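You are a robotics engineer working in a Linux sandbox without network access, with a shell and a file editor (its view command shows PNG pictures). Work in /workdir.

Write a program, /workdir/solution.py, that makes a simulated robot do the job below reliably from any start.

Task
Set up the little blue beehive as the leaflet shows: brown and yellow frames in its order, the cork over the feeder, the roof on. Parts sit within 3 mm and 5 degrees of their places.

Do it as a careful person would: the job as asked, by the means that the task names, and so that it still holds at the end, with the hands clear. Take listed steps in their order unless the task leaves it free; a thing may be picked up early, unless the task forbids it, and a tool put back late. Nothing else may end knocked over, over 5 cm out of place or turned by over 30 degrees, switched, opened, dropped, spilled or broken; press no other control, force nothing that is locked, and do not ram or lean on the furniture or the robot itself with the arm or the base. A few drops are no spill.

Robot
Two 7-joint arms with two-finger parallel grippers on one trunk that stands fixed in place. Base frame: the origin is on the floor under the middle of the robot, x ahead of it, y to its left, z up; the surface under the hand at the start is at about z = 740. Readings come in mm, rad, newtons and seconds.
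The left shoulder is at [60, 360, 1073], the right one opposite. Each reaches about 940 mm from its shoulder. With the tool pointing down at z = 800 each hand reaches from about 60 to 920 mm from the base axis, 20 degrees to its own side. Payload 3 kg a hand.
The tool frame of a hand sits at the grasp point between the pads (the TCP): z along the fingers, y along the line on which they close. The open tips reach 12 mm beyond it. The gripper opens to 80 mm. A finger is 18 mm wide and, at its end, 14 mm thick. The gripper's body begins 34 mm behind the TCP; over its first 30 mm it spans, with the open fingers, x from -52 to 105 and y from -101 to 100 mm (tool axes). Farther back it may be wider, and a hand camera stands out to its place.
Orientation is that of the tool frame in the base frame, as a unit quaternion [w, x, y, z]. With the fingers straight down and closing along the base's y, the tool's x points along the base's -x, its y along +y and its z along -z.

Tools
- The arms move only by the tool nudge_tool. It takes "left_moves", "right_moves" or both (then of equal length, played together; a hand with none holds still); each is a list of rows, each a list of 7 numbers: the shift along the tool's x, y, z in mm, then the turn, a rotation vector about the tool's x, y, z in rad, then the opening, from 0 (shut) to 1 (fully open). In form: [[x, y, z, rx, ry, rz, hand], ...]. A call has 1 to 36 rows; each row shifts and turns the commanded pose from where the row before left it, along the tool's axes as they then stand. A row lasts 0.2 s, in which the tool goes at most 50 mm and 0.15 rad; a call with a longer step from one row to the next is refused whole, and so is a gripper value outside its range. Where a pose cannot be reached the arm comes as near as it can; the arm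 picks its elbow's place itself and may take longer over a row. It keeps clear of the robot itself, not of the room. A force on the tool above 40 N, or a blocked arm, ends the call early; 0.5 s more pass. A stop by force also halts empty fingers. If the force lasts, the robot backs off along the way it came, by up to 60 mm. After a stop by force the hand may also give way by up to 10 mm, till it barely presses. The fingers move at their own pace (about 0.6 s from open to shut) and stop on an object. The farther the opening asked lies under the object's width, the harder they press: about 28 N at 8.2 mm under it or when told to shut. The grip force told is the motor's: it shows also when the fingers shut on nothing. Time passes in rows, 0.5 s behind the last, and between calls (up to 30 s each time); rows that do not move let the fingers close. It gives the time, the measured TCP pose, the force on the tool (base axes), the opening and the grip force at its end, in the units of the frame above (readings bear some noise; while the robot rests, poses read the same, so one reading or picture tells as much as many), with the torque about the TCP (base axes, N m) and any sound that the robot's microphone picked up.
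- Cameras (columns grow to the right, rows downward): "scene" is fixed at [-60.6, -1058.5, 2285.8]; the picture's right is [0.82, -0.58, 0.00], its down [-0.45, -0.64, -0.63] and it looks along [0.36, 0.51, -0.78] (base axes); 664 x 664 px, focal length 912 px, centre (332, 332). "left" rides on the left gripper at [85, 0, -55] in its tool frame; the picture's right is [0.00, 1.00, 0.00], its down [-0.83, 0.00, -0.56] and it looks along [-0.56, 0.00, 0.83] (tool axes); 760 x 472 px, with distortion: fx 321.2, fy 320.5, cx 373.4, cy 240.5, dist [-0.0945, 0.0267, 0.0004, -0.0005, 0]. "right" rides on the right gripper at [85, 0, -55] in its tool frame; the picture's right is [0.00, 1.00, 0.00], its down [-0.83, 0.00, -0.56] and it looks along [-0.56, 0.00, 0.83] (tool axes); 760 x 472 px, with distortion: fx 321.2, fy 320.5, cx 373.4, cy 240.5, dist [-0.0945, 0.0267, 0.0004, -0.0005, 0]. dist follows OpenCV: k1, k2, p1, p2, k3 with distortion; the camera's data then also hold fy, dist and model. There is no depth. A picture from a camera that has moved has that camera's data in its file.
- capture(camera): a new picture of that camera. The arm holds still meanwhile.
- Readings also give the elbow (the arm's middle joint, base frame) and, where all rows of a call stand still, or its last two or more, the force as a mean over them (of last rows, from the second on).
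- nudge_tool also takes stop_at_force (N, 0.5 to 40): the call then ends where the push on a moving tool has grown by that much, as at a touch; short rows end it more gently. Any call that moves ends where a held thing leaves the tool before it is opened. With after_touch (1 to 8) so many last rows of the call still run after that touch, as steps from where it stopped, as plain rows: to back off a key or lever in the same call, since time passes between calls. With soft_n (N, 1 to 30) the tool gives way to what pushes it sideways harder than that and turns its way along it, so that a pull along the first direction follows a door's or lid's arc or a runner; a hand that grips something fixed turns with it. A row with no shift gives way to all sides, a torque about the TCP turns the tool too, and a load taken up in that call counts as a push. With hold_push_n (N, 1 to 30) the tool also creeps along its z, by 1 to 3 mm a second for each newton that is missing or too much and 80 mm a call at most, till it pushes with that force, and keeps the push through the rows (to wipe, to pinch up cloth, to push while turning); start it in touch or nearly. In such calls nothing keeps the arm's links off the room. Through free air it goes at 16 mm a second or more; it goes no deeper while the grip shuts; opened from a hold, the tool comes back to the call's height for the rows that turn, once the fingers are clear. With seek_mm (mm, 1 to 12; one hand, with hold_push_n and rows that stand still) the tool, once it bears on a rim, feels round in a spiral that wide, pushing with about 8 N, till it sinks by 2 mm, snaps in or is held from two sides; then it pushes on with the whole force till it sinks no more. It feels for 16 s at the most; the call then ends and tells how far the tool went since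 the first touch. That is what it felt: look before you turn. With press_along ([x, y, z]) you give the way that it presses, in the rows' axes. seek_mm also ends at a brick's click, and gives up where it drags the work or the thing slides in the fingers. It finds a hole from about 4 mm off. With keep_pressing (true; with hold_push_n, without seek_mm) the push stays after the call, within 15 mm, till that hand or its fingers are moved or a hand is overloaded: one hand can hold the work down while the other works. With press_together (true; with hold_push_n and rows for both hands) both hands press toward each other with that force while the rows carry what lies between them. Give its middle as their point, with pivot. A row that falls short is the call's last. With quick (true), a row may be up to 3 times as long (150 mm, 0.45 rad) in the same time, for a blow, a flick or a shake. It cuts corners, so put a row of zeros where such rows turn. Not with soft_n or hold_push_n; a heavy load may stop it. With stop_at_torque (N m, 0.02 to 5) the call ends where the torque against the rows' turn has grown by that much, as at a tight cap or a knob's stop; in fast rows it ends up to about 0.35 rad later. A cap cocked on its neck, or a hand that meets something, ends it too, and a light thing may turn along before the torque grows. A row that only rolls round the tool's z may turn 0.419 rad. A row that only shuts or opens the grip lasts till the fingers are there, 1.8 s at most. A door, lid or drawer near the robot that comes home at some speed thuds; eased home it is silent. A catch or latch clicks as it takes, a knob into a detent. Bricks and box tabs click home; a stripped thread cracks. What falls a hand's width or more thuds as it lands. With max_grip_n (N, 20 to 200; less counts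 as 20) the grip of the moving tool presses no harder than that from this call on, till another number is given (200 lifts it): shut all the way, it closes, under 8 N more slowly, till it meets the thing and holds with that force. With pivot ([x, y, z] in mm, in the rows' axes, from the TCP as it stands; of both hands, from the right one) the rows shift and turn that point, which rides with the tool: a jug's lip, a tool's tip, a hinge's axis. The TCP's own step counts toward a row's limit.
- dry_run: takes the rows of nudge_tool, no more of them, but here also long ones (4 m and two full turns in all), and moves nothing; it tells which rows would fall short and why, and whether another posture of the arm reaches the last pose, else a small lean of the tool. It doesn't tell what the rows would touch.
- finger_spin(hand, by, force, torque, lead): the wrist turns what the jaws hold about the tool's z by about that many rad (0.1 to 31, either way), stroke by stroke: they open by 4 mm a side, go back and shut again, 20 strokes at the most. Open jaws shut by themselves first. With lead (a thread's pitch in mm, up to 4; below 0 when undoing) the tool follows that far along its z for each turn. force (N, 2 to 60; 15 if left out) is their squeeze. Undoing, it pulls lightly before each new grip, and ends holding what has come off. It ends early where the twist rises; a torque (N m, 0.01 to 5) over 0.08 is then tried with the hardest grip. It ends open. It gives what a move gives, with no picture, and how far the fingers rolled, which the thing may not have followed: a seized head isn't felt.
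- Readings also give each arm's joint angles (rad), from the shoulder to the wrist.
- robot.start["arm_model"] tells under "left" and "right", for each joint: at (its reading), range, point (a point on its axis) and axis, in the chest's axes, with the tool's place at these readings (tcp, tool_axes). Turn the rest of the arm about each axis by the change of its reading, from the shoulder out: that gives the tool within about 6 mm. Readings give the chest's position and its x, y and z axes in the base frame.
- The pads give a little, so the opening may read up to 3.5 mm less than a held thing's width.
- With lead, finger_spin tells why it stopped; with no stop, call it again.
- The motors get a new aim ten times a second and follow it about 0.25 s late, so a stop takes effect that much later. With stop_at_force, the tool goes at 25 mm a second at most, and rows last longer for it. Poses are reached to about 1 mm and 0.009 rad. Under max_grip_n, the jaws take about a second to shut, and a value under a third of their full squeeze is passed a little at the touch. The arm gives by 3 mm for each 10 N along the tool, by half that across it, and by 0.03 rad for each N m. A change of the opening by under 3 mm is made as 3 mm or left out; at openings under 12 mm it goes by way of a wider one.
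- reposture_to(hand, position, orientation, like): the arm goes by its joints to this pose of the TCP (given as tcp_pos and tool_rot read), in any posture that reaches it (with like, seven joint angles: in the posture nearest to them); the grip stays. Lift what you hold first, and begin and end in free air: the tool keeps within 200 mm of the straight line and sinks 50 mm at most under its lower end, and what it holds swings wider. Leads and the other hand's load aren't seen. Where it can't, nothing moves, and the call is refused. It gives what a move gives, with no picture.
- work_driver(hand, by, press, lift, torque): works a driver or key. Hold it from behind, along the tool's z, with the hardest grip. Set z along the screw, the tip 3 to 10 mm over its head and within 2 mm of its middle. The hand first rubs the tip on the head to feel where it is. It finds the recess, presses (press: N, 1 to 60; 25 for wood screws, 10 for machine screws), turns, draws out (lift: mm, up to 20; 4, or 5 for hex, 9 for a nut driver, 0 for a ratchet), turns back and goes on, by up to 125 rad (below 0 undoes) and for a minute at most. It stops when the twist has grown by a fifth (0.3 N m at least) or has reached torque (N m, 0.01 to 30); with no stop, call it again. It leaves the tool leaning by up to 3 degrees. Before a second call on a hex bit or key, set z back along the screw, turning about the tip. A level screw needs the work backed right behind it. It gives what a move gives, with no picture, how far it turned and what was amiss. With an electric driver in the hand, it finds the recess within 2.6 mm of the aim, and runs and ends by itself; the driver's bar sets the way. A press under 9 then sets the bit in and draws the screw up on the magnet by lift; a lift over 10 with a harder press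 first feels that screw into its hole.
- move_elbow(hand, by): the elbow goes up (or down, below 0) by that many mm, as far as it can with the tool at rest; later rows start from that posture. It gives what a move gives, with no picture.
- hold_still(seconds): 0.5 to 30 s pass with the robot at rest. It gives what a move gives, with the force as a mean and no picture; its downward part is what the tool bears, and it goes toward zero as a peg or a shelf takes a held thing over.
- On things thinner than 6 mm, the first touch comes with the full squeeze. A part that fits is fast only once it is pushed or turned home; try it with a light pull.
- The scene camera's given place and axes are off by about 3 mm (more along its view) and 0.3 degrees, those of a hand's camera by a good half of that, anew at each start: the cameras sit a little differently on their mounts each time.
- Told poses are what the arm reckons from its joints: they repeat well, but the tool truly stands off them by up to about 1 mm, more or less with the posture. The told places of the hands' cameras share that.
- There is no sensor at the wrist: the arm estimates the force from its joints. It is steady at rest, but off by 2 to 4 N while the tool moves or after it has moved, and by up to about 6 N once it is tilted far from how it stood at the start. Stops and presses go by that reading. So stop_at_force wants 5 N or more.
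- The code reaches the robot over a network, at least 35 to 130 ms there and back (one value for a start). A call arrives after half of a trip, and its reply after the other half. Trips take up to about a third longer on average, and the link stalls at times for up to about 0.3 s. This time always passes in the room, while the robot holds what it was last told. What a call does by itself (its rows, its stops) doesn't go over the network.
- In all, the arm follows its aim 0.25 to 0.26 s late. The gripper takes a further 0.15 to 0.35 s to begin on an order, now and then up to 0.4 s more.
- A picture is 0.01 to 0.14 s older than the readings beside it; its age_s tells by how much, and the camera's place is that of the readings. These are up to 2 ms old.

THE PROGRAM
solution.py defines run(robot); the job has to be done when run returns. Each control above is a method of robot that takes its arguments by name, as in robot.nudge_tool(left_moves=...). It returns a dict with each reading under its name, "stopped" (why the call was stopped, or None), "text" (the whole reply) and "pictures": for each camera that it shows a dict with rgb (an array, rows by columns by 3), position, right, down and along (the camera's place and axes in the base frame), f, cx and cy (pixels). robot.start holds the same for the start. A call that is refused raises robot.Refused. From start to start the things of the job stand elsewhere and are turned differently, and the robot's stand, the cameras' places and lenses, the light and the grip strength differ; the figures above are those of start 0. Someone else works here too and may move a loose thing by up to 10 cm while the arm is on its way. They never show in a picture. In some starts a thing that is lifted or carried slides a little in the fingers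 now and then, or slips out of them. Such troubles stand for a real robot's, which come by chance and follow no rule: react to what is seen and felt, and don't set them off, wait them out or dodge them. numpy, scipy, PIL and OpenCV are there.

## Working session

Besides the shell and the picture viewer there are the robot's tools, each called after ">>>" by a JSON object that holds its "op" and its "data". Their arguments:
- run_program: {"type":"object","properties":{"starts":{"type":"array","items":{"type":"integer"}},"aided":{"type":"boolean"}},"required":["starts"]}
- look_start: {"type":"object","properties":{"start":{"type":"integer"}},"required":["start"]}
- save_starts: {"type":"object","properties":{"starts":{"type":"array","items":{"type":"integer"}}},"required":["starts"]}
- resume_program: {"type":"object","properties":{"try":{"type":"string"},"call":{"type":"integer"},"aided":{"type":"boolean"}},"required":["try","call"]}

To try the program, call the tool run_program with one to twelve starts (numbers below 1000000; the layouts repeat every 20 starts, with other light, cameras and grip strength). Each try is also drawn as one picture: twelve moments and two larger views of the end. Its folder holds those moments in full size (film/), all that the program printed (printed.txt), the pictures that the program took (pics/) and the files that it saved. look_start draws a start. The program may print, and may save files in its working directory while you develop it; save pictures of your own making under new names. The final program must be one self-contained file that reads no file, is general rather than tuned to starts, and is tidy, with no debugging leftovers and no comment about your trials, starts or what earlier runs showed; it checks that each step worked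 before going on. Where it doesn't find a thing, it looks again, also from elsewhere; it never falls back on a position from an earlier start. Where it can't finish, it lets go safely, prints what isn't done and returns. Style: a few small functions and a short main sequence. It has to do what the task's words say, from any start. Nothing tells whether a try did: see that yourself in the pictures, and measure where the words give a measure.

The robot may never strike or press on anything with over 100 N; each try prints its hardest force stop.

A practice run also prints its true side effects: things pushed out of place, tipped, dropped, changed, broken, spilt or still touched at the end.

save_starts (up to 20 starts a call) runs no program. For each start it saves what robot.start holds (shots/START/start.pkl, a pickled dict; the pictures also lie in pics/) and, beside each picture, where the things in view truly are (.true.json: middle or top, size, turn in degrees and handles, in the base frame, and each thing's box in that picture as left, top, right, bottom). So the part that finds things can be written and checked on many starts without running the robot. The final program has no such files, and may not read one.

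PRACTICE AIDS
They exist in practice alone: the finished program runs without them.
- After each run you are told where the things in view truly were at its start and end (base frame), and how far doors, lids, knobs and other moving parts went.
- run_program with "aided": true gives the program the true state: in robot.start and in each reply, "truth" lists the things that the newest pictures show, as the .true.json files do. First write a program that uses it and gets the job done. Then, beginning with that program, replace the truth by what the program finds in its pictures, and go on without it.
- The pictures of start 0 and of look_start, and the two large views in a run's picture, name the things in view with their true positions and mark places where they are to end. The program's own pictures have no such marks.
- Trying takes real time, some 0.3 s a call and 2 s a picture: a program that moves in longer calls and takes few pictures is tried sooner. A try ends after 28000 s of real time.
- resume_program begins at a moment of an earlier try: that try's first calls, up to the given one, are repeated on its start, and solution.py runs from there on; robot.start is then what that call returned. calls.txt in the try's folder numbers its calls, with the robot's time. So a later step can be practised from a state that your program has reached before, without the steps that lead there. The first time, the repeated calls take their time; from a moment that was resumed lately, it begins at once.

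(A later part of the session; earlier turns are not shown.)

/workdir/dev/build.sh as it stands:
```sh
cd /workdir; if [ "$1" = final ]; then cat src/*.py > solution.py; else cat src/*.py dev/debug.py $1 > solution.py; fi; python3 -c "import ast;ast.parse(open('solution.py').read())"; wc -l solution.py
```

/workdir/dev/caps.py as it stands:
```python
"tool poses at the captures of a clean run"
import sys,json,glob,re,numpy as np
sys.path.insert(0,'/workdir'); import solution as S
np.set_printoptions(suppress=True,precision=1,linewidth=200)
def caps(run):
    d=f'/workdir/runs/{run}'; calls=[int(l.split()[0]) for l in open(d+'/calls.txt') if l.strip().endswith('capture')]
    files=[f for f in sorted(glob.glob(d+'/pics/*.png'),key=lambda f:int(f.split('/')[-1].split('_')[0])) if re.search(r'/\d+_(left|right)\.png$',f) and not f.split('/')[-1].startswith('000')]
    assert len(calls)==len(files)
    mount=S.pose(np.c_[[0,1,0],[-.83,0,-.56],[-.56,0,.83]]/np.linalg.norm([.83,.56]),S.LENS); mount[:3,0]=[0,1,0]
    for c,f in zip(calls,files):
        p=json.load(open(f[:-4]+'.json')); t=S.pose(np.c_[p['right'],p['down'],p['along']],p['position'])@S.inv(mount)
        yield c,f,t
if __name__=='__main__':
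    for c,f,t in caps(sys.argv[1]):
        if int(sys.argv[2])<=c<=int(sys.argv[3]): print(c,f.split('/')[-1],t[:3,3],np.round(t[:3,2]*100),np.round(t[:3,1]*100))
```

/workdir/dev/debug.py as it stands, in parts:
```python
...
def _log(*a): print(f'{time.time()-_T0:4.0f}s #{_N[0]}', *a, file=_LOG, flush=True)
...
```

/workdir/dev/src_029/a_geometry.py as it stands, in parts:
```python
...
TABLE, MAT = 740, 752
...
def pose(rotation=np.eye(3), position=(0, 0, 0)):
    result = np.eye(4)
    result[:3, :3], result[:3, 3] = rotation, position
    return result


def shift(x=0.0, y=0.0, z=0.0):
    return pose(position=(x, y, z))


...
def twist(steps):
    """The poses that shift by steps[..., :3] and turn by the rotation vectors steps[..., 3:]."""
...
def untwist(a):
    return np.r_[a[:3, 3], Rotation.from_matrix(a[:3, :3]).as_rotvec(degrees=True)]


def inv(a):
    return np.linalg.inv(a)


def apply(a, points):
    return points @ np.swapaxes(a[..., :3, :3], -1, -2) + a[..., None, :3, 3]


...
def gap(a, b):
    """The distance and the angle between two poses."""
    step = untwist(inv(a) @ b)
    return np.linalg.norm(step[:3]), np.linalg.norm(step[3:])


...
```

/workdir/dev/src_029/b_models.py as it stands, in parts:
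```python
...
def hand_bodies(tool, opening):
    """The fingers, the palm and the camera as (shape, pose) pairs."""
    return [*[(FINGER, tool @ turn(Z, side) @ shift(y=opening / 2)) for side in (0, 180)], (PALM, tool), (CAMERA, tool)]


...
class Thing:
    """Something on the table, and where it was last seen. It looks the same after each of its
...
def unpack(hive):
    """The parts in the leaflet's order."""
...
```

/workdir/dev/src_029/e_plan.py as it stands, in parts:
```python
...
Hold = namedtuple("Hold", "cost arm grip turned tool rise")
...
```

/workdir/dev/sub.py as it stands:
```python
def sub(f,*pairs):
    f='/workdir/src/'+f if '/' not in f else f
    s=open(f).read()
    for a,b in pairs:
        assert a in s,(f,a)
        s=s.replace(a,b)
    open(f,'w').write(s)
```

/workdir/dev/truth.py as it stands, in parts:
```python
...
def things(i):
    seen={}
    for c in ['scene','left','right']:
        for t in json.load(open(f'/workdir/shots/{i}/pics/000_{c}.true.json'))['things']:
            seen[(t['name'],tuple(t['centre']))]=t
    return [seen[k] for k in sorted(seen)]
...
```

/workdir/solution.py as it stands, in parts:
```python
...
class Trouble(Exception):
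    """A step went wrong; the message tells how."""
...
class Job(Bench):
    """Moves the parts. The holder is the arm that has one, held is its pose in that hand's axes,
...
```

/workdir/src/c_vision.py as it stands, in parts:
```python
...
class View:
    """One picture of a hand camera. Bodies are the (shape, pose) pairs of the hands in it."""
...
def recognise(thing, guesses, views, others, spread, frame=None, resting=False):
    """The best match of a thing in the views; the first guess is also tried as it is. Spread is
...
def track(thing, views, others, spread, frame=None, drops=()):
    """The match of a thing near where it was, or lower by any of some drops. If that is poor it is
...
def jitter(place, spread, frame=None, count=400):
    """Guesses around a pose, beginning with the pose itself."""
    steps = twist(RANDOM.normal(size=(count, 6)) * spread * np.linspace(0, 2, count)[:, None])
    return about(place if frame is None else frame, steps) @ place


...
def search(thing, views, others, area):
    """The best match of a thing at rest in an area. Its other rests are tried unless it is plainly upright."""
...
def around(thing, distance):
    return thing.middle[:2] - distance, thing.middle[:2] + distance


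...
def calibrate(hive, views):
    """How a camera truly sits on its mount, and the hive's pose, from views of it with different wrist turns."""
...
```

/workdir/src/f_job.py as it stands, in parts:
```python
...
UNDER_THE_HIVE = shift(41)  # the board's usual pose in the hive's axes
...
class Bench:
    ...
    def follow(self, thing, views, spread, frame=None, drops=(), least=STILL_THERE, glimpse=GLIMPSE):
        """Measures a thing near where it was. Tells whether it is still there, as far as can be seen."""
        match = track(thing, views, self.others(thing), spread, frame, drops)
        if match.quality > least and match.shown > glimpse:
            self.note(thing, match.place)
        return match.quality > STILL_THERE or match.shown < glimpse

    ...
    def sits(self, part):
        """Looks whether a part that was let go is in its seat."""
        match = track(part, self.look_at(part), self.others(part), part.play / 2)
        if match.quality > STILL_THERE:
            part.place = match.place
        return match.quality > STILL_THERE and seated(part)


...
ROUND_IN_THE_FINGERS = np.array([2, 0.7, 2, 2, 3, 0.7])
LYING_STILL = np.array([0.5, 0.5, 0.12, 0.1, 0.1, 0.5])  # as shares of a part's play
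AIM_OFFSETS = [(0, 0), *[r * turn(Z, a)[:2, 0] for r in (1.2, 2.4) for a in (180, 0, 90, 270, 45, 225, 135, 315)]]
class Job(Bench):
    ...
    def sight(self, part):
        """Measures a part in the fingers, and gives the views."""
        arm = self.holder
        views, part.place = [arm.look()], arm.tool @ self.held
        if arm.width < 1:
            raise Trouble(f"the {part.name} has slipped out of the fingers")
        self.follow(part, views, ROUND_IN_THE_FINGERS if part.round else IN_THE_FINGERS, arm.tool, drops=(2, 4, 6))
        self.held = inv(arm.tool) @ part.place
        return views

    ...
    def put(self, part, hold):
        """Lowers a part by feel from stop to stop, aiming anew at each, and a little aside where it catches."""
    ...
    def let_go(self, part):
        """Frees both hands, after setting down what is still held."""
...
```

View /tmp/a.jpg

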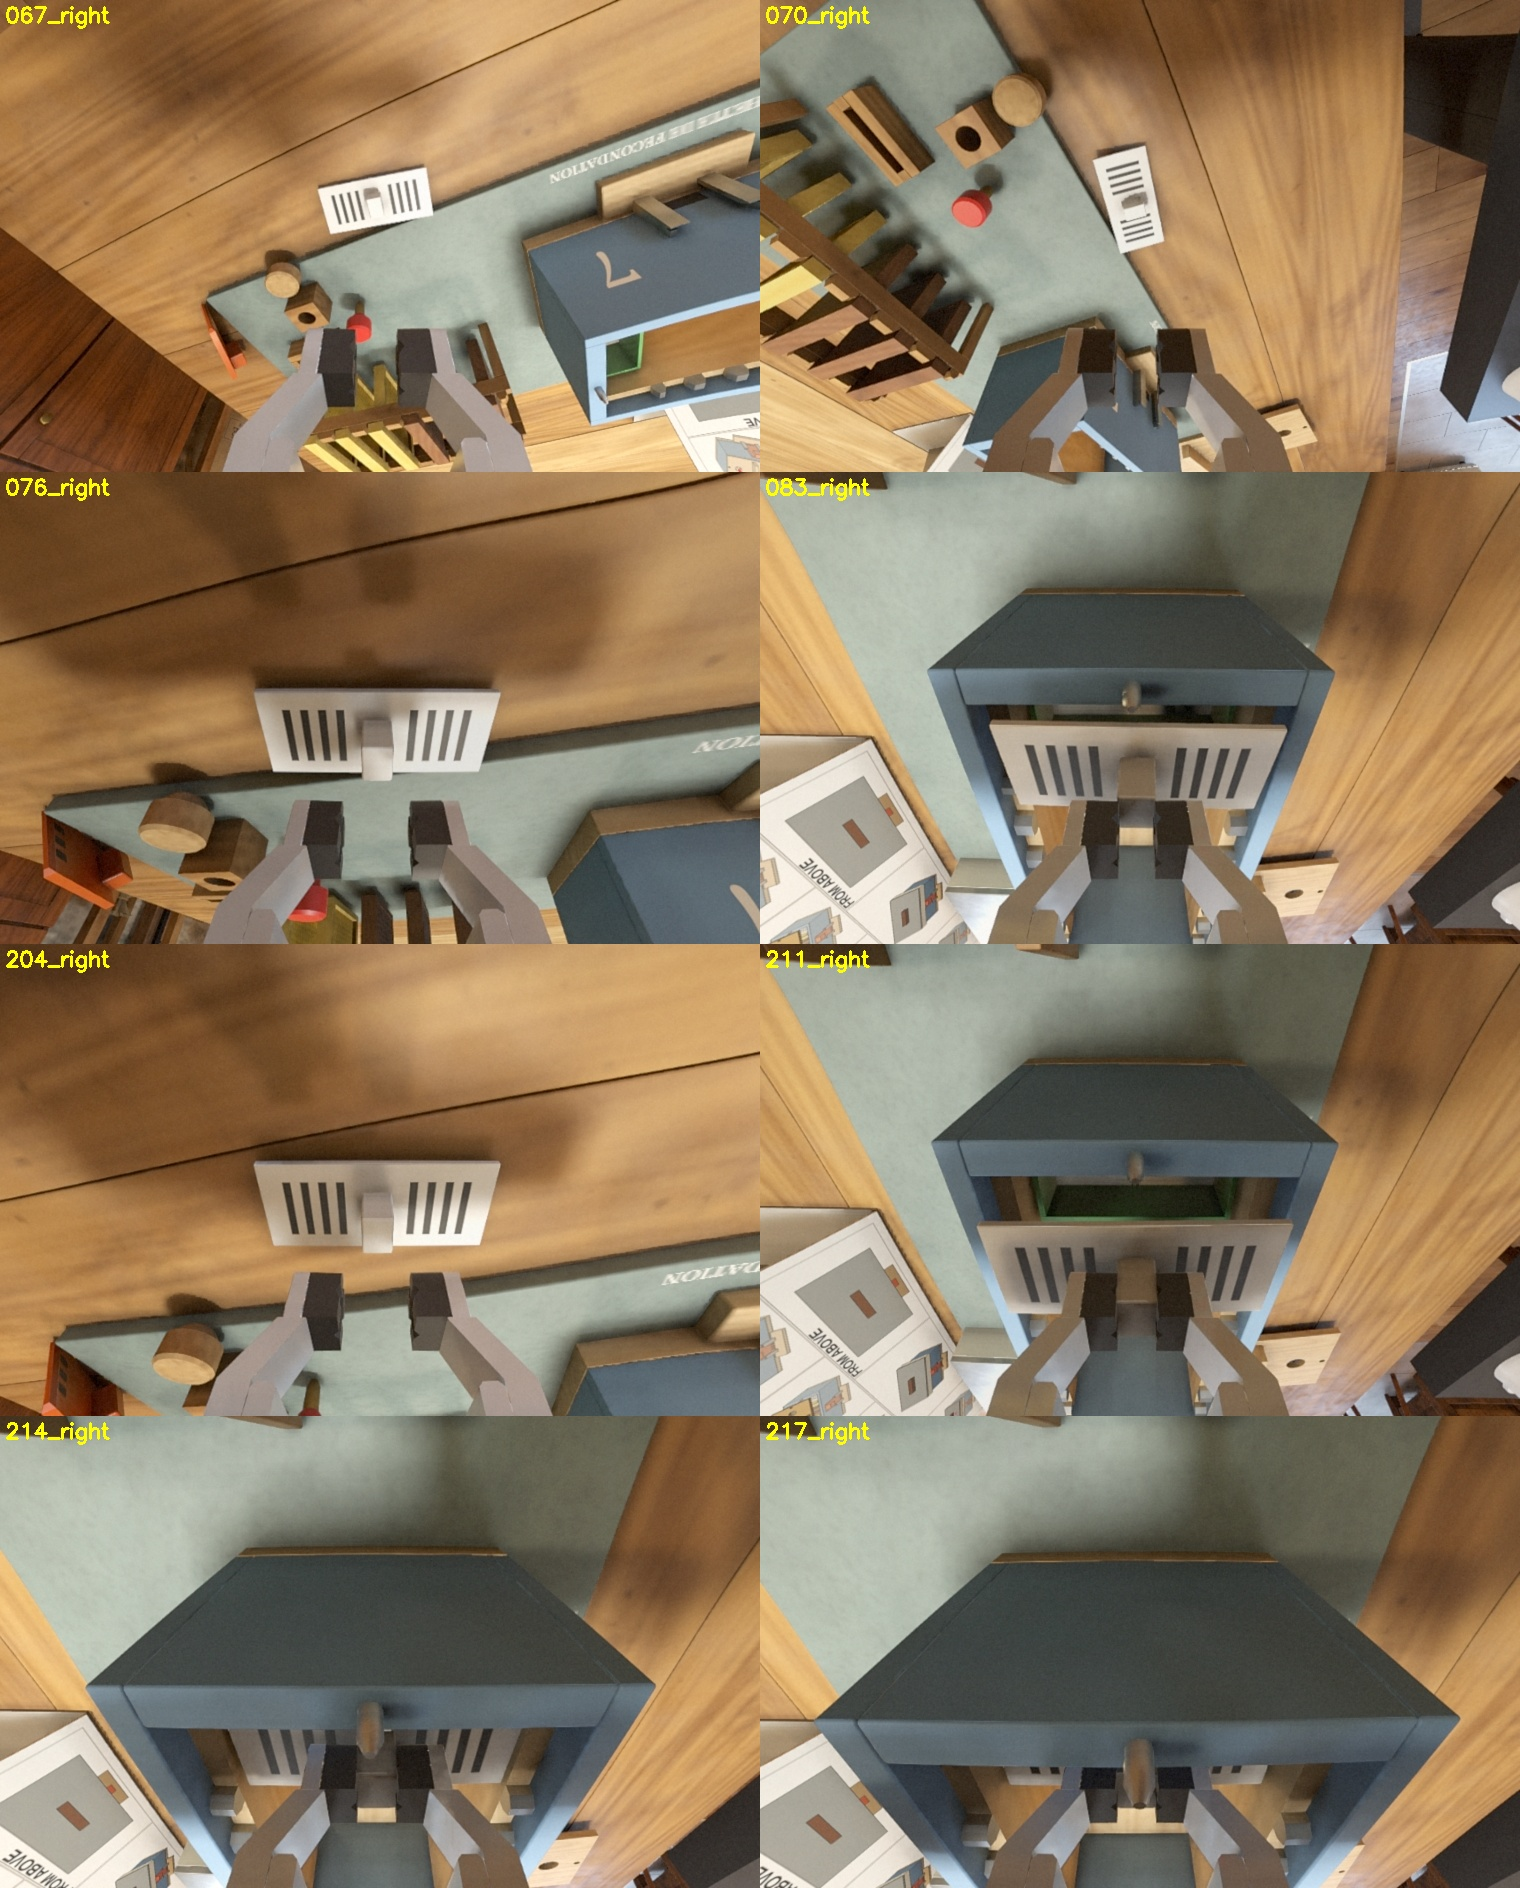

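```bash
cd /workdir/dev; export OMP_NUM_THREADS=1; cat > t94.py <<'E'
import sys,json,glob,re,cv2,numpy as np
sys.path.insert(0,'/workdir'); import solution as S
from caps import caps
np.set_printoptions(suppress=True,precision=1,linewidth=200)
def load(f):
    d=json.load(open(f[:-4]+'.json')); d['rgb']=cv2.imread(f)[:,:,::-1].copy(); return d
C={f.split('/')[-1][:-4]:(f,t) for c,f,t in caps('032_start94')}; names=list(C)
def view(n,w,mount=S.HERE): return S.View(load(C[n][0]),mount,S.hand_bodies(C[n][1],w)[:3])
mount,hp=S.calibrate(S.shift(705,60,S.MAT),[view(n,80) for n in names[4:7]]); print(S.untwist(mount),S.untwist(hp))
hive=S.Thing('hive',S.HIVE,S.ANY); hive.place=hp; parts=S.unpack(hive); lid=parts[1]; feeder=parts[0]; feeder.place=hp@feeder.seat
others=[(S.HIVE,hp),(S.FEEDER,feeder.place),(S.BOARD,hp@S.UNDER_THE_HIVE)]
g=next(g for g in lid.grips if g.width==12 and abs(g.pose[2,2])>.999)
if __name__=='__main__':
  for n in ('083_right','086_right','088_right','094_right','111_right','130_right','178_right','211_right','214_right'):
    tool=C[n][1]; v=view(n,11,mount); lid.place=tool@S.inv(g.pose)
    m=S.track(lid,[v],others,S.IN_THE_FINGERS,tool,(2,4,6))
    print(n,'track',f'{m.quality:.2f}/{m.shown:.0f}',S.untwist(S.inv(tool)@m.place@g.pose),end=' ')
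    loose=S.IN_THE_FINGERS*(S.IN_THE_FINGERS>1)
    for sp in (4*loose,np.array([4,0,4,0,40,0])):
        f=S.recognise(lid,S.jitter(lid.place,sp,tool,3000),[v],others,loose*2+.3,tool)
        print('| far',f'{f.quality:.2f}/{f.shown:.0f}',S.untwist(S.inv(tool)@f.place@g.pose),end=' ')
    print()
  vs=[view(n,20,mount) for n in ('067_right','070_right')]
  lid.place=S.shift(535,-185,745); m=S.search(lid,vs,others,S.around(lid,25)); print('lying',m.quality,S.untwist(m.place))
  lid.place=m.place; v=view('076_right',21,mount); tool=C['076_right'][1]
  print('rel',S.untwist(S.inv(tool@S.shift(z=35))@m.place@g.pose))
  for share in (S.LYING_STILL,.5,1):
    k=S.track(lid,[v],others,share*lid.play,S.shift(*lid.middle)); print('close',k.quality,S.untwist(k.place),(k.place-m.place)[:3,3])
E
python3 t94.py
```

```text
[-0.6  1.   0.2  0.  -0.  -0. ] [704.1  59.5 752.    0.    0.   -0.1]
083_right track 0.11/619 [ 0.  -0.   0.1  0.  -0.   0. ] | far 0.61/680 [ 0.5  0.2 11.8 -0.9  5.7  0.4] | far 0.60/679 [ 0.5  0.1 11.7 -1.1  5.3  0.4] 
086_right track 0.54/572 [ 0.8  0.  13.  -0.  26.5  0. ] | far 0.60/571 [ 0.9  0.2 13.  -0.1 26.6  0.1] | far 0.60/573 [ 0.9  0.1 13.  -0.3 26.6  0.2] 
088_right track 0.45/640 [-0.1  0.  12.5 -0.  19.4  0. ] | far 0.61/620 [ 0.4  0.1 12.6 -0.3 22.  -0.2] | far 0.61/622 [ 0.4  0.1 12.6 -0.2 22.   0. ] 
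094_right track 0.42/634 [-0.6  0.  13.5 -0.  20.5  0. ] | far 0.62/629 [ 0.3  0.1 12.4 -0.8 21.  -0.1] | far 0.59/640 [ 0.4  0.3 12.3 -0.3 21.   0.4] 
111_right track 0.05/613 [-0.  0. -0. -0.  0.  0.] | far 0.17/499 [-15.8  -0.1   4.7  -0.1  -3.2  -0.2] | far 0.16/628 [ 10.7   0.  -15.1  -0.1 -44.    0.6] 
130_right track 0.03/613 [-0. -0.  0.  0. -0. -0.] | far 0.22/406 [-14.    0.5  -7.1  -0.3  -2.1  -0.1] | far 0.25/193 [-11.4   0.4   3.1  -0.3  39.5  -0.1] 
178_right track 0.02/619 [ 0.1  0.   0.1 -0.   0.  -0. ] | far 0.23/908 [32.9 -0.2 41.6  0.4 -5.7  0.3] | far 0.21/317 [-17.   -0.2  13.5  -0.3 -89.8  -0.3] 
211_right track 0.39/586 [-0.3 -0.1 -0.3  0.  -0.  -0. ] | far 0.43/585 [-0.4 -0.1 -0.3  0.2  0.  -0.3] | far 0.42/598 [-0.4 -0.2 -0.2 -0.1 -0.2 -0.7] 
214_right track 0.48/235 [-0.  -0.  -0.1  0.  -0.  -0. ] | far 0.53/237 [ 0.7 -0.1 -0.3  0.1 -0.9 -0. ] | far 0.55/239 [ 0.8 -0.1 -0.3  0.2 -1.1 -0.3] 
lying 0.7391527650888765 [ 540.8 -184.6  743.7    8.1   -9.8 -102.1]
rel [  -0.3    0.8   -0.1   -1.5    0.1 -179.8]
close 0.6309273946541268 [ 540.5 -184.8  743.7    8.1   -9.8 -102.1] [-0.4 -0.2 -0. ]
close 0.6512876589686256 [ 540.6 -184.8  743.5    8.    -9.7 -102.2] [-0.3 -0.2 -0.2]
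close 0.6844086597408766 [ 540.4 -184.8  743.4    7.6   -9.3 -102.2] [-0.5 -0.2 -0.3]
```

```bash
cd /workdir/runs; grep -h "follow.*FALSE" 01[4-8]_*/log.txt 03[01]_*/log.txt | awk '{ $1="";$2=""; print}' | cut -c1-110 | sed 's/  */ /g' | awk '{print $3,$4}' | sort | uniq -c; grep -c "follow.*FALSE" 01[678]_*/log.txt 03[01]_*/log.txt; grep -h "does not go in" 01[4-9]_*/printed.txt 02[09]_*/printed.txt 03*/printed.txt | sort | uniq -c; grep -l "does not go in" 01[4-9]_*/printed.txt 02[09]_*/printed.txt 03*/printed.txt
```

```text
      1 board FALSE
      7 brown frame
     56 cork FALSE
      1 crown board
     38 entrance gate
     12 feeder FALSE
      3 feeder lid
     16 queen cell
      5 roof FALSE
     33 yellow frame
016_start20/log.txt:3
016_start21/log.txt:1
016_start22/log.txt:4
016_start23/log.txt:4
016_start24/log.txt:2
016_start25/log.txt:3
016_start26/log.txt:2
016_start27/log.txt:3
016_start32/log.txt:1
016_start39/log.txt:1
017_start40/log.txt:1
017_start41/log.txt:1
017_start42/log.txt:1
017_start43/log.txt:5
017_start44/log.txt:1
017_start45/log.txt:3
017_start46/log.txt:2
017_start47/log.txt:1
017_start48/log.txt:3
017_start49/log.txt:1
018_start0/log.txt:0
018_start1/log.txt:7
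018_start10/log.txt:1
018_start13/log.txt:0
018_start2/log.txt:0
018_start4/log.txt:20
018_start6/log.txt:1
018_start7/log.txt:0
030_start67/log.txt:3
030_start70/log.txt:40
030_start77/log.txt:1
031_start65/log.txt:2
031_start67/log.txt:2
031_start70/log.txt:0
      1 Setback: the feeder lid does not go in.
      4 Setback: the queen cell plug does not go in.
      1 Setback: the yellow frame does not go in.
018_start4/printed.txt
029_start77/printed.txt
032_start94/printed.txt
```

```bash
cd /workdir/dev; export OMP_NUM_THREADS=1; cat > t94b.py <<'E'
from t94 import *
for n in ('083_right','086_right','088_right','092_right','094_right','097_right','100_right','103_right'):
    tool=C[n][1]; v=view(n,11,mount); out=[]
    for seed in range(8):
        lid.place=tool@S.inv(g.pose)@lid.turns[seed%2]
        m=S.track(lid,[v],others,S.IN_THE_FINGERS,tool,(2,4,6)); out.append(f'{m.quality:.2f}')
    print(n,out)
E
python3 t94b.py
```

```text
[-0.6  1.   0.2  0.  -0.  -0. ] [704.1  59.5 752.    0.    0.   -0.1]
083_right ['0.11', '0.11', '0.11', '0.11', '0.11', '0.11', '0.11', '0.11']
086_right ['0.54', '0.54', '0.54', '0.11', '0.53', '0.54', '0.41', '0.11']
088_right ['0.57', '0.57', '0.57', '0.42', '0.57', '0.57', '0.57', '0.57']
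092_right ['0.41', '0.42', '0.42', '0.09', '0.41', '0.42', '0.09', '0.42']
094_right ['0.10', '0.42', '0.41', '0.43', '0.42', '0.10', '0.42', '0.10']
097_right ['0.10', '0.10', '0.10', '0.10', '0.10', '0.10', '0.10', '0.10']
100_right ['0.14', '0.14', '0.14', '0.14', '0.14', '0.14', '0.14', '0.14']
103_right ['0.14', '0.14', '0.14', '0.14', '0.14', '0.14', '0.14', '0.14']
```

```bash
cd /workdir/runs; python3 - <<'E'
import re,glob,collections
d=collections.defaultdict(list); bad=[]
for f in sorted(glob.glob('01[678]_*/log.txt')+glob.glob('03[01]_*/log.txt')+glob.glob('02[1-8]_*/log.txt')):
    held=False
    for l in open(f):
        if 'SEIZED' in l: held=True
        if 'SITS' in l or 'TROUBLE' in l or 'LOCATE' in l: held=False
        m=re.search(r'v(\d+) follow (.*?) (FALSE)? ?q([\d.]+)/(\d+) moved (\[.*?\])',l)
        if m and held and m[2].strip() not in('hive','board'):
            d[m[2].strip()].append((float(m[4]),int(m[5])))
            if float(m[4])<.2 and int(m[5])>60: bad.append((f[:-8],m[1],m[2].strip(),m[4],m[5]))
import numpy as np
for k,v in d.items():
    a=np.array(v); a=a[a[:,1]>60]; print(k,len(a),'q pct',np.percentile(a[:,0],[0,2,5,10,50]).round(2),'shown',np.percentile(a[:,1],[5,50,95]).round())
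for b in bad: print(*b)
E
```

```text
feeder 147 q pct [0.12 0.15 0.25 0.33 0.48] shown [128. 351. 582.]
feeder lid 114 q pct [0.19 0.27 0.32 0.35 0.47] shown [105. 434. 644.]
brown frame 326 q pct [0.09 0.34 0.37 0.4  0.5 ] shown [ 82. 160. 204.]
yellow frame 322 q pct [0.04 0.06 0.09 0.34 0.51] shown [102. 159. 205.]
entrance gate 132 q pct [0.08 0.15 0.17 0.19 0.42] shown [185. 279. 366.]
crown board 313 q pct [0.34 0.44 0.47 0.49 0.57] shown [ 518.  837. 2640.]
cork 98 q pct [0.12 0.13 0.14 0.15 0.34] shown [128. 174. 226.]
queen cell plug 91 q pct [0.16 0.19 0.24 0.27 0.33] shown [108. 149. 190.]
roof 72 q pct [0.06 0.1  0.12 0.3  0.4 ] shown [322. 420. 473.]
016_start20 96 entrance gate 0.16 181
016_start22 104 entrance gate 0.15 187
016_start22 121 cork 0.17 176
016_start22 138 roof 0.12 471
016_start22 139 roof 0.12 465
016_start23 26 feeder 0.15 107
016_start23 102 entrance gate 0.08 167
016_start23 119 cork 0.18 175
016_start23 132 queen cell plug 0.17 136
016_start25 82 entrance gate 0.19 186
016_start26 24 feeder lid 0.19 196
016_start27 90 entrance gate 0.18 226
016_start27 107 cork 0.16 175
016_start32 112 entrance gate 0.19 226
016_start39 38 feeder 0.19 100
017_start42 82 entrance gate 0.17 218
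017_start43 28 feeder 0.12 99
017_start43 128 entrance gate 0.17 217
017_start43 157 cork 0.18 173
017_start43 170 queen cell plug 0.16 148
017_start44 82 entrance gate 0.19 183
017_start45 88 entrance gate 0.16 217
017_start46 111 cork 0.12 171
017_start47 118 roof 0.06 414
017_start48 115 entrance gate 0.16 227
017_start48 149 roof 0.08 459
018_start1 96 yellow frame 0.14 191
018_start1 118 yellow frame 0.04 191
018_start1 129 yellow frame 0.04 191
018_start1 150 yellow frame 0.04 192
018_start1 161 yellow frame 0.08 190
018_start1 172 yellow frame 0.06 191
018_start1 183 yellow frame 0.14 191
018_start10 108 yellow frame 0.17 323
018_start4 80 yellow frame 0.08 181
018_start4 81 yellow frame 0.09 182
018_start4 82 yellow frame 0.09 181
018_start4 83 yellow frame 0.13 181
018_start4 84 yellow frame 0.10 181
018_start4 85 yellow frame 0.13 181
018_start4 86 yellow frame 0.08 181
018_start4 87 yellow frame 0.13 181
018_start4 88 yellow frame 0.08 181
018_start4 89 yellow frame 0.10 181
018_start4 90 yellow frame 0.07 181
018_start4 91 yellow frame 0.05 181
018_start4 92 yellow frame 0.06 181
018_start4 93 yellow frame 0.06 181
018_start4 94 yellow frame 0.05 181
018_start4 95 yellow frame 0.08 181
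018_start4 96 yellow frame 0.06 181
018_start4 124 yellow frame 0.07 76
018_start6 76 brown frame 0.09 205
021_start68 93 entrance gate 0.15 186
021_start68 110 cork 0.19 174
021_start68 127 roof 0.12 473
021_start68 128 roof 0.15 469
030_start67 36 feeder 0.12 106
030_start67 108 entrance gate 0.15 218
030_start67 137 cork 0.18 179
030_start70 125 cork 0.17 226
030_start70 144 cork 0.14 226
030_start70 145 cork 0.14 165
030_start70 155 cork 0.14 226
030_start70 156 cork 0.13 163
030_start70 166 cork 0.16 226
030_start70 177 cork 0.16 226
030_start70 196 cork 0.13 226
030_start70 207 cork 0.15 227
030_start70 208 cork 0.14 166
030_start70 226 cork 0.14 226
030_start70 227 cork 0.19 163
030_start70 237 cork 0.14 226
030_start70 248 cork 0.13 227
030_start70 249 cork 0.16 167
031_start65 84 entrance gate 0.17 270
031_start67 33 feeder 0.14 166
031_start67 93 entrance gate 0.17 181
031_start67 122 cork 0.18 181
```

```bash
cd /workdir; cp -r src dev/src_032; cat > /tmp/extra.py <<'E'

_install0 = Job.install
def _first(s, p):
    if s.parts.index(p) > 1: raise Trouble('enough')
    _install0(s, p)
Job.install = _first
E
sh dev/build.sh /tmp/extra.py
```

```text
1459 solution.py
```

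>>> {"op": "run_program", "data": {"starts": [94], "aided": true}}

```text
start 94: the program ran to its end; ended at 193 s after 78 calls; force stops 0; side effects: none; picture: runs/033_start94/film.png
truly, at the start (base frame, mm): yellow foundation frame middle [795.0, -275.0, 803.0], turned -90.0 degrees; brown comb frame middle [795.0, -155.0, 803.0], turned -90.0 degrees; yellow foundation frame middle [795.0, -315.0, 803.0], turned -90.0 degrees; brown comb frame middle [795.0, -195.0, 803.0], turned -90.0 degrees; brown comb frame middle [795.0, -235.0, 803.0], turned -90.0 degrees; yellow foundation frame middle [795.0, -355.0, 803.0], turned -90.0 degrees; hive feeder middle [534.0, -34.0, 784.0], turned -50.0 degrees; feeder lid middle [539.0, -184.0, 755.0], turned -12.0 degrees; entrance gate middle [630.0, -427.0, 757.0], turned 67.0 degrees; crown board middle [575.0, 322.0, 767.0], turned -173.0 degrees; queen cell plug middle [645.0, -251.0, 775.0], turned 44.0 degrees; cork bung middle [573.0, -300.0, 764.0], turned 7.0 degrees; hive roof middle [832.0, 380.0, 784.0], turned -90.0 degrees; hive body middle [687.0, 60.0, 818.0], turned -90.0 degrees; hive parts board middle [745.0, 60.0, 793.0], turned -90.0 degrees
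truly, at the end (base frame, mm): yellow foundation frame middle [795.0, -275.0, 803.0], turned -90.0 degrees; brown comb frame middle [795.0, -155.0, 803.0], turned -90.0 degrees; yellow foundation frame middle [795.0, -315.0, 803.0], turned -90.0 degrees; brown comb frame middle [795.0, -195.0, 803.0], turned -90.0 degrees; brown comb frame middle [795.0, -235.0, 803.0], turned -90.0 degrees; yellow foundation frame middle [795.0, -355.0, 803.0], turned -90.0 degrees; hive feeder middle [705.0, -34.0, 805.0], turned -90.0 degrees; feeder lid middle [705.0, -33.0, 849.0], turned 90.0 degrees; entrance gate middle [630.0, -427.0, 757.0], turned 67.0 degrees; crown board middle [575.0, 322.0, 767.0], turned -173.0 degrees; queen cell plug middle [645.0, -251.0, 775.0], turned 44.0 degrees; cork bung middle [573.0, -300.0, 764.0], turned 7.0 degrees; hive roof middle [832.0, 380.0, 784.0], turned -90.0 degrees
Stopped: enough. Not done: brown frame, brown frame, brown frame, yellow frame, yellow frame, yellow frame, entrance gate, crown board, cork, queen cell plug, roof.
```

```bash
cd /workdir; cp dev/solution_clean_4.py solution.py; cat runs/033_start94/log.txt | cut -c1-200; sed -n 55,80p runs/033_start94/calls.txt | tr '\n' ';'
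```

```text
  22s #16   CAL right True q0.71/5011
  31s #23   CAL left True q0.69/5124
  32s #23    v4 follow board  q0.32/6930 moved [ 0.   0.1 -0. ] err [-0.1 -1.2 -3. ]
  64s #23 SURVEY [703.9  58.8 752. ] [744.9  58.8 752. ] [array([ 0. , -0.2,  3.2, -0. ,  0. ,  0. ]), array([-0.5,  1.2,  0.1,  0.1, -0.1,  0. ])]
  80s #27 v12 LOCATE feeder  q0.56/1554 [532.1 -35.3 783.9] tilt 9 err [-1.9 -1.3 -0.1] 
  84s #30   PLAN r c0.1 at[-30.  20.  74.] w3 tilt9 wr-41 st444 rise0 > r c0.3 at[-30.  20.  74.] w3 tilt0 wr-74 st631 rise0 
  89s #33    v13 follow feeder  q0.53/487 moved [0.1 0.2 0. ] err [-1.8 -1.  -0.1]
  91s #35   SEIZED width 2.8 q3 [0.134, 0.457, 0.454]
  95s #38    v14 follow feeder  q0.54/428 moved [-1.5  0.2 -2.6] err [-0.  -0.2  0.6]
 100s #41    v15 follow feeder  q0.52/316 moved [-0.  -0.1  0. ] err [-1.  -0.9  0.8]
 100s #41      at40 [ 1.2 -0.6  0.1  0.1 -0.3 -0.1] top [ 0.8 -0.7] high 0.4 F [-0.7, -1.3, -3.4]
 104s #44    v16 follow feeder  q0.40/42 moved [0. 0. 0.] err [-0.8 -0.4  0.2]
 104s #44      at0 [ 1.4  0.8  0.5  0.3 -0.6  0.4] top [0.7 0.4] high 1.1 F [-0.1, 0.2, 0.4]
 112s #50 v18 SITS feeder  q0.67/895 [704.5 -34.8 804.8] tilt 0 err [-0.5 -0.8 -0.2] [ 0.3  0.2  0.2 -0.   0.1  0.2]
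 119s #54 v20 LOCATE feeder lid  q0.75/1757 [ 538.4 -184.2  756.3] tilt 11 err [-0.6 -0.2  1.3] 
 121s #56   PLAN r c0.6 at[ 0.  0. 24.] w12 tilt11 wr-78 st407 rise0 > r c0.0 at[ 0.  0. 24.] w12 tilt0 wr18 st650 rise0 
 126s #59    v21 follow feeder lid  q0.63/831 moved [-0.3 -0.1 -0. ] err [-0.8 -0.2  1.3]
 128s #61   SEIZED width 11.2 q3 [-0.065, 0.529, 0.305]
 135s #65    v22 follow feeder lid  q0.47/651 moved [-0.9 -0.3 -3.9] err [-0.7 -1.   0.1]
 136s #65    v22 follow feeder  q0.27/203 moved [0. 0. 0.] err [-0.7 -1.3 -0.2]
 139s #68    v23 follow feeder lid  q0.59/305 moved [-0.1 -1.1 -0.4] err [-0.6 -1.6  0.6]
 140s #68    v23 follow feeder  q0.00/0 moved [0. 0. 0.] err [-0.8 -1.  -0.4]
 140s #68      at12 [ 0.1 -2.1 -0.1 -1.7 -0.1  0.2] top [ 0.  -1.3] high 0.7 F [0.2, -0.1, -0.1]
 142s #70    STOP stopped in row 2 (right hand): touch 8
 143s #71    v24 follow feeder lid  q0.45/115 moved [-0.  0. -0.] err [-0.4 -1.9  0.6]
 143s #71    v24 follow feeder  q0.00/0 moved [0. 0. 0.] err [-1.  -0.6 -0.4]
 143s #71      at0 [ 0.5 -0.3  1.   0.2  0.2 -0.2] top [ 0.6 -0.4] high 1.3 F [1.3, 0.0, 0.0]
 151s #77    v26 follow feeder  q0.08/6 moved [0. 0. 0.] err [-0.7 -1.  -0.3]
 151s #77 v26 SITS feeder lid  q0.65/1492 [704.4 -33.8 848.9] tilt 0 err [-0.6 -0.8 -0.1] [-0.   1.1  0.2 -0.1 -0.1 -0.2]
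 153s #78 END 2 MB 218 cpu 54
55 145.3 s dry_run;56 145.4 s dry_run;57 149.5 s nudge_tool;58 155.0 s nudge_tool;59 155.1 s capture;60 157.6 s nudge_tool;61 159.0 s nudge_tool;62 161.8 s nudge_tool;63 166.3 s nudge_tool;64 167.5 s nudge_tool;65 167.6 s capture;66 169.4 s nudge_tool;67 171.7 s nudge_tool;68 171.8 s capture;69 173.2 s nudge_tool;70 174.6 s nudge_tool;71 174.7 s capture;72 176.3 s nudge_tool;73 178.4 s nudge_tool;74 183.4 s nudge_tool;75 183.5 s capture;76 187.7 s nudge_tool;77 187.7 s capture;78 193.1 s nudge_tool;
```

```bash
cd /workdir; cat > dev/r94.py <<'E'

def _setup(s):
    left, right = s.arms
    right.mount = twist([-0.55, 1.1, 0.15, 0.03, -0.05, 0]); right.opening = 0
    s.hive.place = shift(704, 59.2, MAT); s.board.place = s.hive.place @ UNDER_THE_HIVE
    feeder, lid = s.parts[:2]; feeder.place, feeder.fitted = s.hive.place @ feeder.seat, True
    grip = next(g for g in lid.grips if g.width == 12 and abs(g.pose[2, 2]) > .999)
    turned = min(lid.turns, key=lambda t: gap(feeder.place @ lid.seat @ t @ grip.pose, right.tool)[1])
    s.holder, s.held = right, inv(grip.pose); lid.place = right.tool @ s.held
    s.source = shift(540.5, -184.8, 743.7) @ twist([0, 0, 0, 8.1, -9.8, -102.1])
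    s.source = min((s.source @ t for t in lid.turns), key=lambda p: -(p @ grip.pose)[1, 1])
    _STATE['surveyed'] = 1; _log('joints', right.reading['right_joint angles'], right.tool[:3, 3], right.width)
    try:
        s.put(lid, Hold(0, right, grip, turned, None, 0)); _log('sits', s.sits(lid))
    except Trouble as t:
        print(t); s.let_go(lid)
    raise Trouble('enough')
Job.survey = _setup
E
sh dev/build.sh dev/r94.py
```

```text
1471 solution.py
```

>>> {"op": "resume_program", "data": {"try": "032_start94", "call": 64, "aided": true}}

```text
start 94: the program ran to its end; ended at 190 s after 16 calls; force stops 0; side effects: none; picture: runs/034_start94/film.png
truly, at the start (base frame, mm): yellow foundation frame middle [795.0, -275.0, 803.0], turned -90.0 degrees; brown comb frame middle [795.0, -155.0, 803.0], turned -90.0 degrees; yellow foundation frame middle [795.0, -315.0, 803.0], turned -90.0 degrees; brown comb frame middle [795.0, -195.0, 803.0], turned -90.0 degrees; brown comb frame middle [795.0, -235.0, 803.0], turned -90.0 degrees; yellow foundation frame middle [795.0, -355.0, 803.0], turned -90.0 degrees; hive feeder middle [534.0, -34.0, 784.0], turned -50.0 degrees; feeder lid middle [539.0, -184.0, 755.0], turned -12.0 degrees; entrance gate middle [630.0, -427.0, 757.0], turned 67.0 degrees; crown board middle [575.0, 322.0, 767.0], turned -173.0 degrees; queen cell plug middle [645.0, -251.0, 775.0], turned 44.0 degrees; cork bung middle [573.0, -300.0, 764.0], turned 7.0 degrees; hive roof middle [832.0, 380.0, 784.0], turned -90.0 degrees; hive body middle [687.0, 60.0, 818.0], turned -90.0 degrees; hive parts board middle [745.0, 60.0, 793.0], turned -90.0 degrees
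truly, at the end (base frame, mm): yellow foundation frame middle [795.0, -275.0, 803.0], turned -90.0 degrees; brown comb frame middle [795.0, -155.0, 803.0], turned -90.0 degrees; yellow foundation frame middle [795.0, -315.0, 803.0], turned -90.0 degrees; brown comb frame middle [795.0, -195.0, 803.0], turned -90.0 degrees; brown comb frame middle [795.0, -235.0, 803.0], turned -90.0 degrees; yellow foundation frame middle [795.0, -355.0, 803.0], turned -90.0 degrees; hive feeder middle [705.0, -35.0, 805.0], turned -90.0 degrees; feeder lid middle [705.0, -35.0, 849.0], turned 89.0 degrees; entrance gate middle [630.0, -427.0, 757.0], turned 67.0 degrees; crown board middle [575.0, 322.0, 767.0], turned -173.0 degrees; queen cell plug middle [645.0, -251.0, 775.0], turned 44.0 degrees; cork bung middle [573.0, -300.0, 764.0], turned 7.0 degrees; hive roof middle [832.0, 380.0, 784.0], turned -90.0 degrees
the feeder lid has slipped out of the fingers
Stopped: enough. Not done: feeder lid, brown frame, brown frame, brown frame, yellow frame, yellow frame, yellow frame, entrance gate, crown board, cork, queen cell plug, roof.
```

```bash
cd /workdir; cp dev/solution_clean_4.py solution.py; cat runs/034_start94/log.txt | cut -c1-200; ls runs/034_start94 runs/034_start94/pics; python3 - <<'E'
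import cv2,numpy as np,glob
ims=[cv2.imread(f) for f in sorted(glob.glob('/workdir/runs/034_start94/v*.jpg'))][:4]
ims+= [ims[0]*0]*(4-len(ims))
cv2.imwrite('/tmp/a.jpg',np.vstack([np.hstack(ims[i:i+2]) for i in (0,2)]))
E
```

```text
  61s #0 joints [-0.087, 0.881, 0.775, 1.412, -0.648, 1.121, -0.784] [703.5 -35.2 909.8] 10.8
  67s #3    v1 follow feeder lid FALSE q0.07/619 moved [0. 0. 0.] err [ 0.5  0.4 11.8]
  67s #3    v1 follow feeder  q0.09/298 moved [0. 0. 0.] err [-1.  -1.7 -0.5]
  72s #6    v2 follow feeder lid FALSE q0.07/314 moved [0. 0. 0.] err [-0.1  1.  11.7]
  73s #6    v2 follow feeder  q0.00/0 moved [0. 0. 0.] err [-0.9 -0.2 -0.6]
  73s #6      at12 [-0.1  0.3  2.3  0.3 -0.2 -0.1] top [-0.2  0.1] high 2.5 F [0.0, 0.7, 2.7]
  76s #8    v3 follow feeder lid FALSE q0.11/619 moved [0. 0. 0.] err [-0.   0.9 11.5]
  78s #10    STOP stopped in row 1 (right hand): the held thing left the tool 8
  79s #11 TROUBLE in put the feeder lid has slipped out of the fingers
  80s #13 TROUBLE in set_down the feeder lid has slipped out of the fingers
  84s #16 END 1 MB 145 cpu 6
runs/034_start94:
calls.txt
film
film.png
log.txt
pics
printed.txt
solution.py
v001.jpg
v001.pkl
v002.jpg
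v002.pkl
v003.jpg
v003.pkl
v004.pkl
v005.pkl

runs/034_start94/pics:
086_right.json
086_right.png
090_right.json
090_right.png
092_right.json
092_right.png
095_right.json
095_right.png
097_right.json
097_right.png
```

View /tmp/a.jpg

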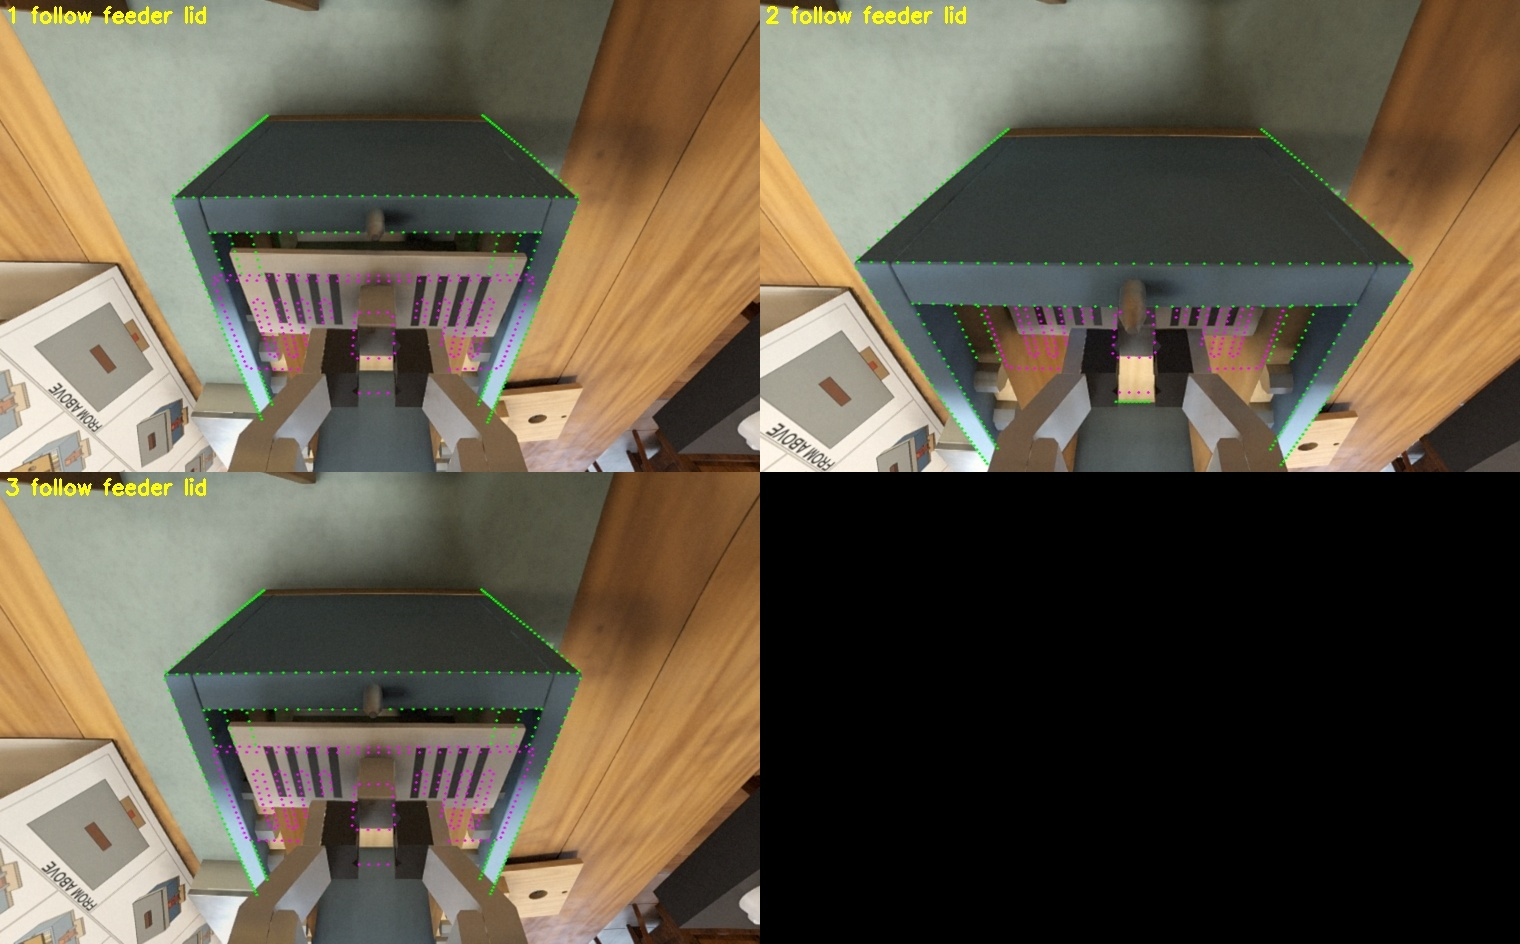

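```bash
cd /workdir/dev; export OMP_NUM_THREADS=1; cat > tslide.py <<'E'
"in-hand tracking with more drops: false jumps, and how many made-up slides are caught"
import sys,re,glob,pickle,cv2,collections,numpy as np
sys.path.insert(0,'/workdir'); import solution as S
np.set_printoptions(suppress=True,precision=1,linewidth=200)
hive,board=S.Thing('hive',S.HIVE,S.ANY),S.Thing('board',S.BOARD,S.ANY); parts=S.unpack(hive); things=[hive,board,*parts]
def cases(pattern):
    for f in sorted(sum((glob.glob(f'/workdir/runs/{p}/log.txt') for p in pattern),[])):
        held=None
        for l in open(f):
            m=re.search(r'LOCATE (.*?)  ?(FALSE )?q',l)
            if m: name=m[1].strip()
            if 'SEIZED' in l: held=name
            if 'SITS' in l or 'TROUBLE' in l or 'LOCATE' in l: held=None
            m=re.search(r'v(\d+) follow (.*?) (FALSE)? ?q([\d.]+)/(\d+) moved (\[.*?\]) ?(err \[.*\])?',l)
            if m and held==m[2].strip():
                n=int(m[1])
                try: a,b=(pickle.load(open(f[:-7]+f'v{k:03d}.pkl','rb')) for k in (n,n+1))
                except FileNotFoundError: continue
                if a['arm']!=b['arm'] or abs(a['width']-b['width'])>2.5: continue
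                idx=[i for i,t in enumerate(things) if t.name==held and b['places'][i] is not None]
                i=min(idx,key=lambda i:np.linalg.norm(S.apply(b['places'][i],things[i].shape.middle)[0]-a['tool'][:3,3]))
                if np.linalg.norm(S.apply(b['places'][i],things[i].shape.middle)[0]-a['tool'][:3,3])>90: continue
                yield f.split('/')[-2],n,things[i],a,b['places'],i,float(m[4]),m[7]
def setup(t,a,places,i):
    pic=dict(a['pic']); pic['rgb']=cv2.imdecode(pic['rgb'],1)
    v=S.View(pic,a['mount'],S.hand_bodies(a['tool'],a['width'])[:3])
    return v,[(o.shape,p) for k,(o,p) in enumerate(zip(things,places)) if k!=i and p is not None]
if __name__=='__main__':
    stat=collections.defaultdict(lambda:np.zeros(5,int))
    for run,n,t,a,places,i,q,err in cases(sys.argv[1:]):
        v,others=setup(t,a,places,i); sp=S.ROUND_IN_THE_FINGERS if t.round else S.IN_THE_FINGERS
        def go(up,drops):
            t.place=S.shift(z=up)@places[i]; m=S.track(t,[v],others,sp,a['tool'],drops)
            ok=m.quality>S.STILL_THERE and m.shown>S.GLIMPSE
            return (S.apply(m.place if ok else t.place,t.shape.middle)-S.apply(places[i],t.shape.middle))[0],m
        d,m=go(0,range(2,13,2)); s=stat[t.name]; s[0]+=1
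        if np.linalg.norm(d)>2.5: s[1]+=1; print('JUMP',run,n,t.name,q,f'{m.quality:.2f}/{m.shown:.0f}',d,err,flush=True)
        if q>.33 and a['tool'][2,3]>890 and n%2:
            s[2]+=1; s[3]+=np.linalg.norm(go(11,(2,4,6))[0])<2.5; s[4]+=np.linalg.norm(go(11,range(2,13,2))[0])<2.5
    for k,s in stat.items(): print(k,'views, jumps, slid, caught old, caught new',s)
E
time timeout 570 python3 tslide.py '016_*'
```

```text
feeder views, jumps, slid, caught old, caught new [20  0  2  2  2]
feeder lid views, jumps, slid, caught old, caught new [21  0  2  0  2]
brown frame views, jumps, slid, caught old, caught new [60  0 30 11 30]
yellow frame views, jumps, slid, caught old, caught new [60  0 30 16 30]
entrance gate views, jumps, slid, caught old, caught new [19  0  9  1  9]
crown board views, jumps, slid, caught old, caught new [32  0 16 15 16]
cork views, jumps, slid, caught old, caught new [18  0  3  0  3]
queen cell plug views, jumps, slid, caught old, caught new [16  0  3  0  3]
roof views, jumps, slid, caught old, caught new [16  0  6  3  6]
real	3m49.446s
user	3m43.374s
sys	0m4.997s
```

```bash
cd /workdir/dev; export OMP_NUM_THREADS=1; python3 - <<'E'
from sub import sub
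sub('f_job.py',
("LYING_STILL =","SLIDES = range(2, 13, 2)  # how far a part may have slid down between the fingers\nLYING_STILL ="),
("arm.tool, drops=(2, 4, 6))","arm.tool, SLIDES)"))
E
cd /workdir; diff -r src dev/src_032; sh dev/build.sh final; cp solution.py dev/solution_clean_5.py; cd dev; timeout 540 python3 tslide.py '017_*' '021_*' 2>&1 | tail -30; cd ..; sh dev/build.sh dev/r94.py
```

```text
diff -r src/f_job.py dev/src_032/f_job.py
222d221
< SLIDES = range(2, 13, 2)  # how far a part may have slid down between the fingers
274c273
<         self.follow(part, views, ROUND_IN_THE_FINGERS if part.round else IN_THE_FINGERS, arm.tool, SLIDES)
---
>         self.follow(part, views, ROUND_IN_THE_FINGERS if part.round else IN_THE_FINGERS, arm.tool, drops=(2, 4, 6))
1360 solution.py
JUMP 017_start47 118 roof 0.06 0.46/546 [  0.3  -1.6 -13.6] None
feeder views, jumps, slid, caught old, caught new [26  0  2  1  2]
feeder lid views, jumps, slid, caught old, caught new [26  0  2  2  2]
brown frame views, jumps, slid, caught old, caught new [72  0 36 10 35]
yellow frame views, jumps, slid, caught old, caught new [75  0 36 16 36]
entrance gate views, jumps, slid, caught old, caught new [27  0 12  5 12]
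crown board views, jumps, slid, caught old, caught new [24  0 12 11 12]
cork views, jumps, slid, caught old, caught new [24  0  5  0  5]
queen cell plug views, jumps, slid, caught old, caught new [36  0  6  0  6]
roof views, jumps, slid, caught old, caught new [24  1  9  1  9]
1472 solution.py
```

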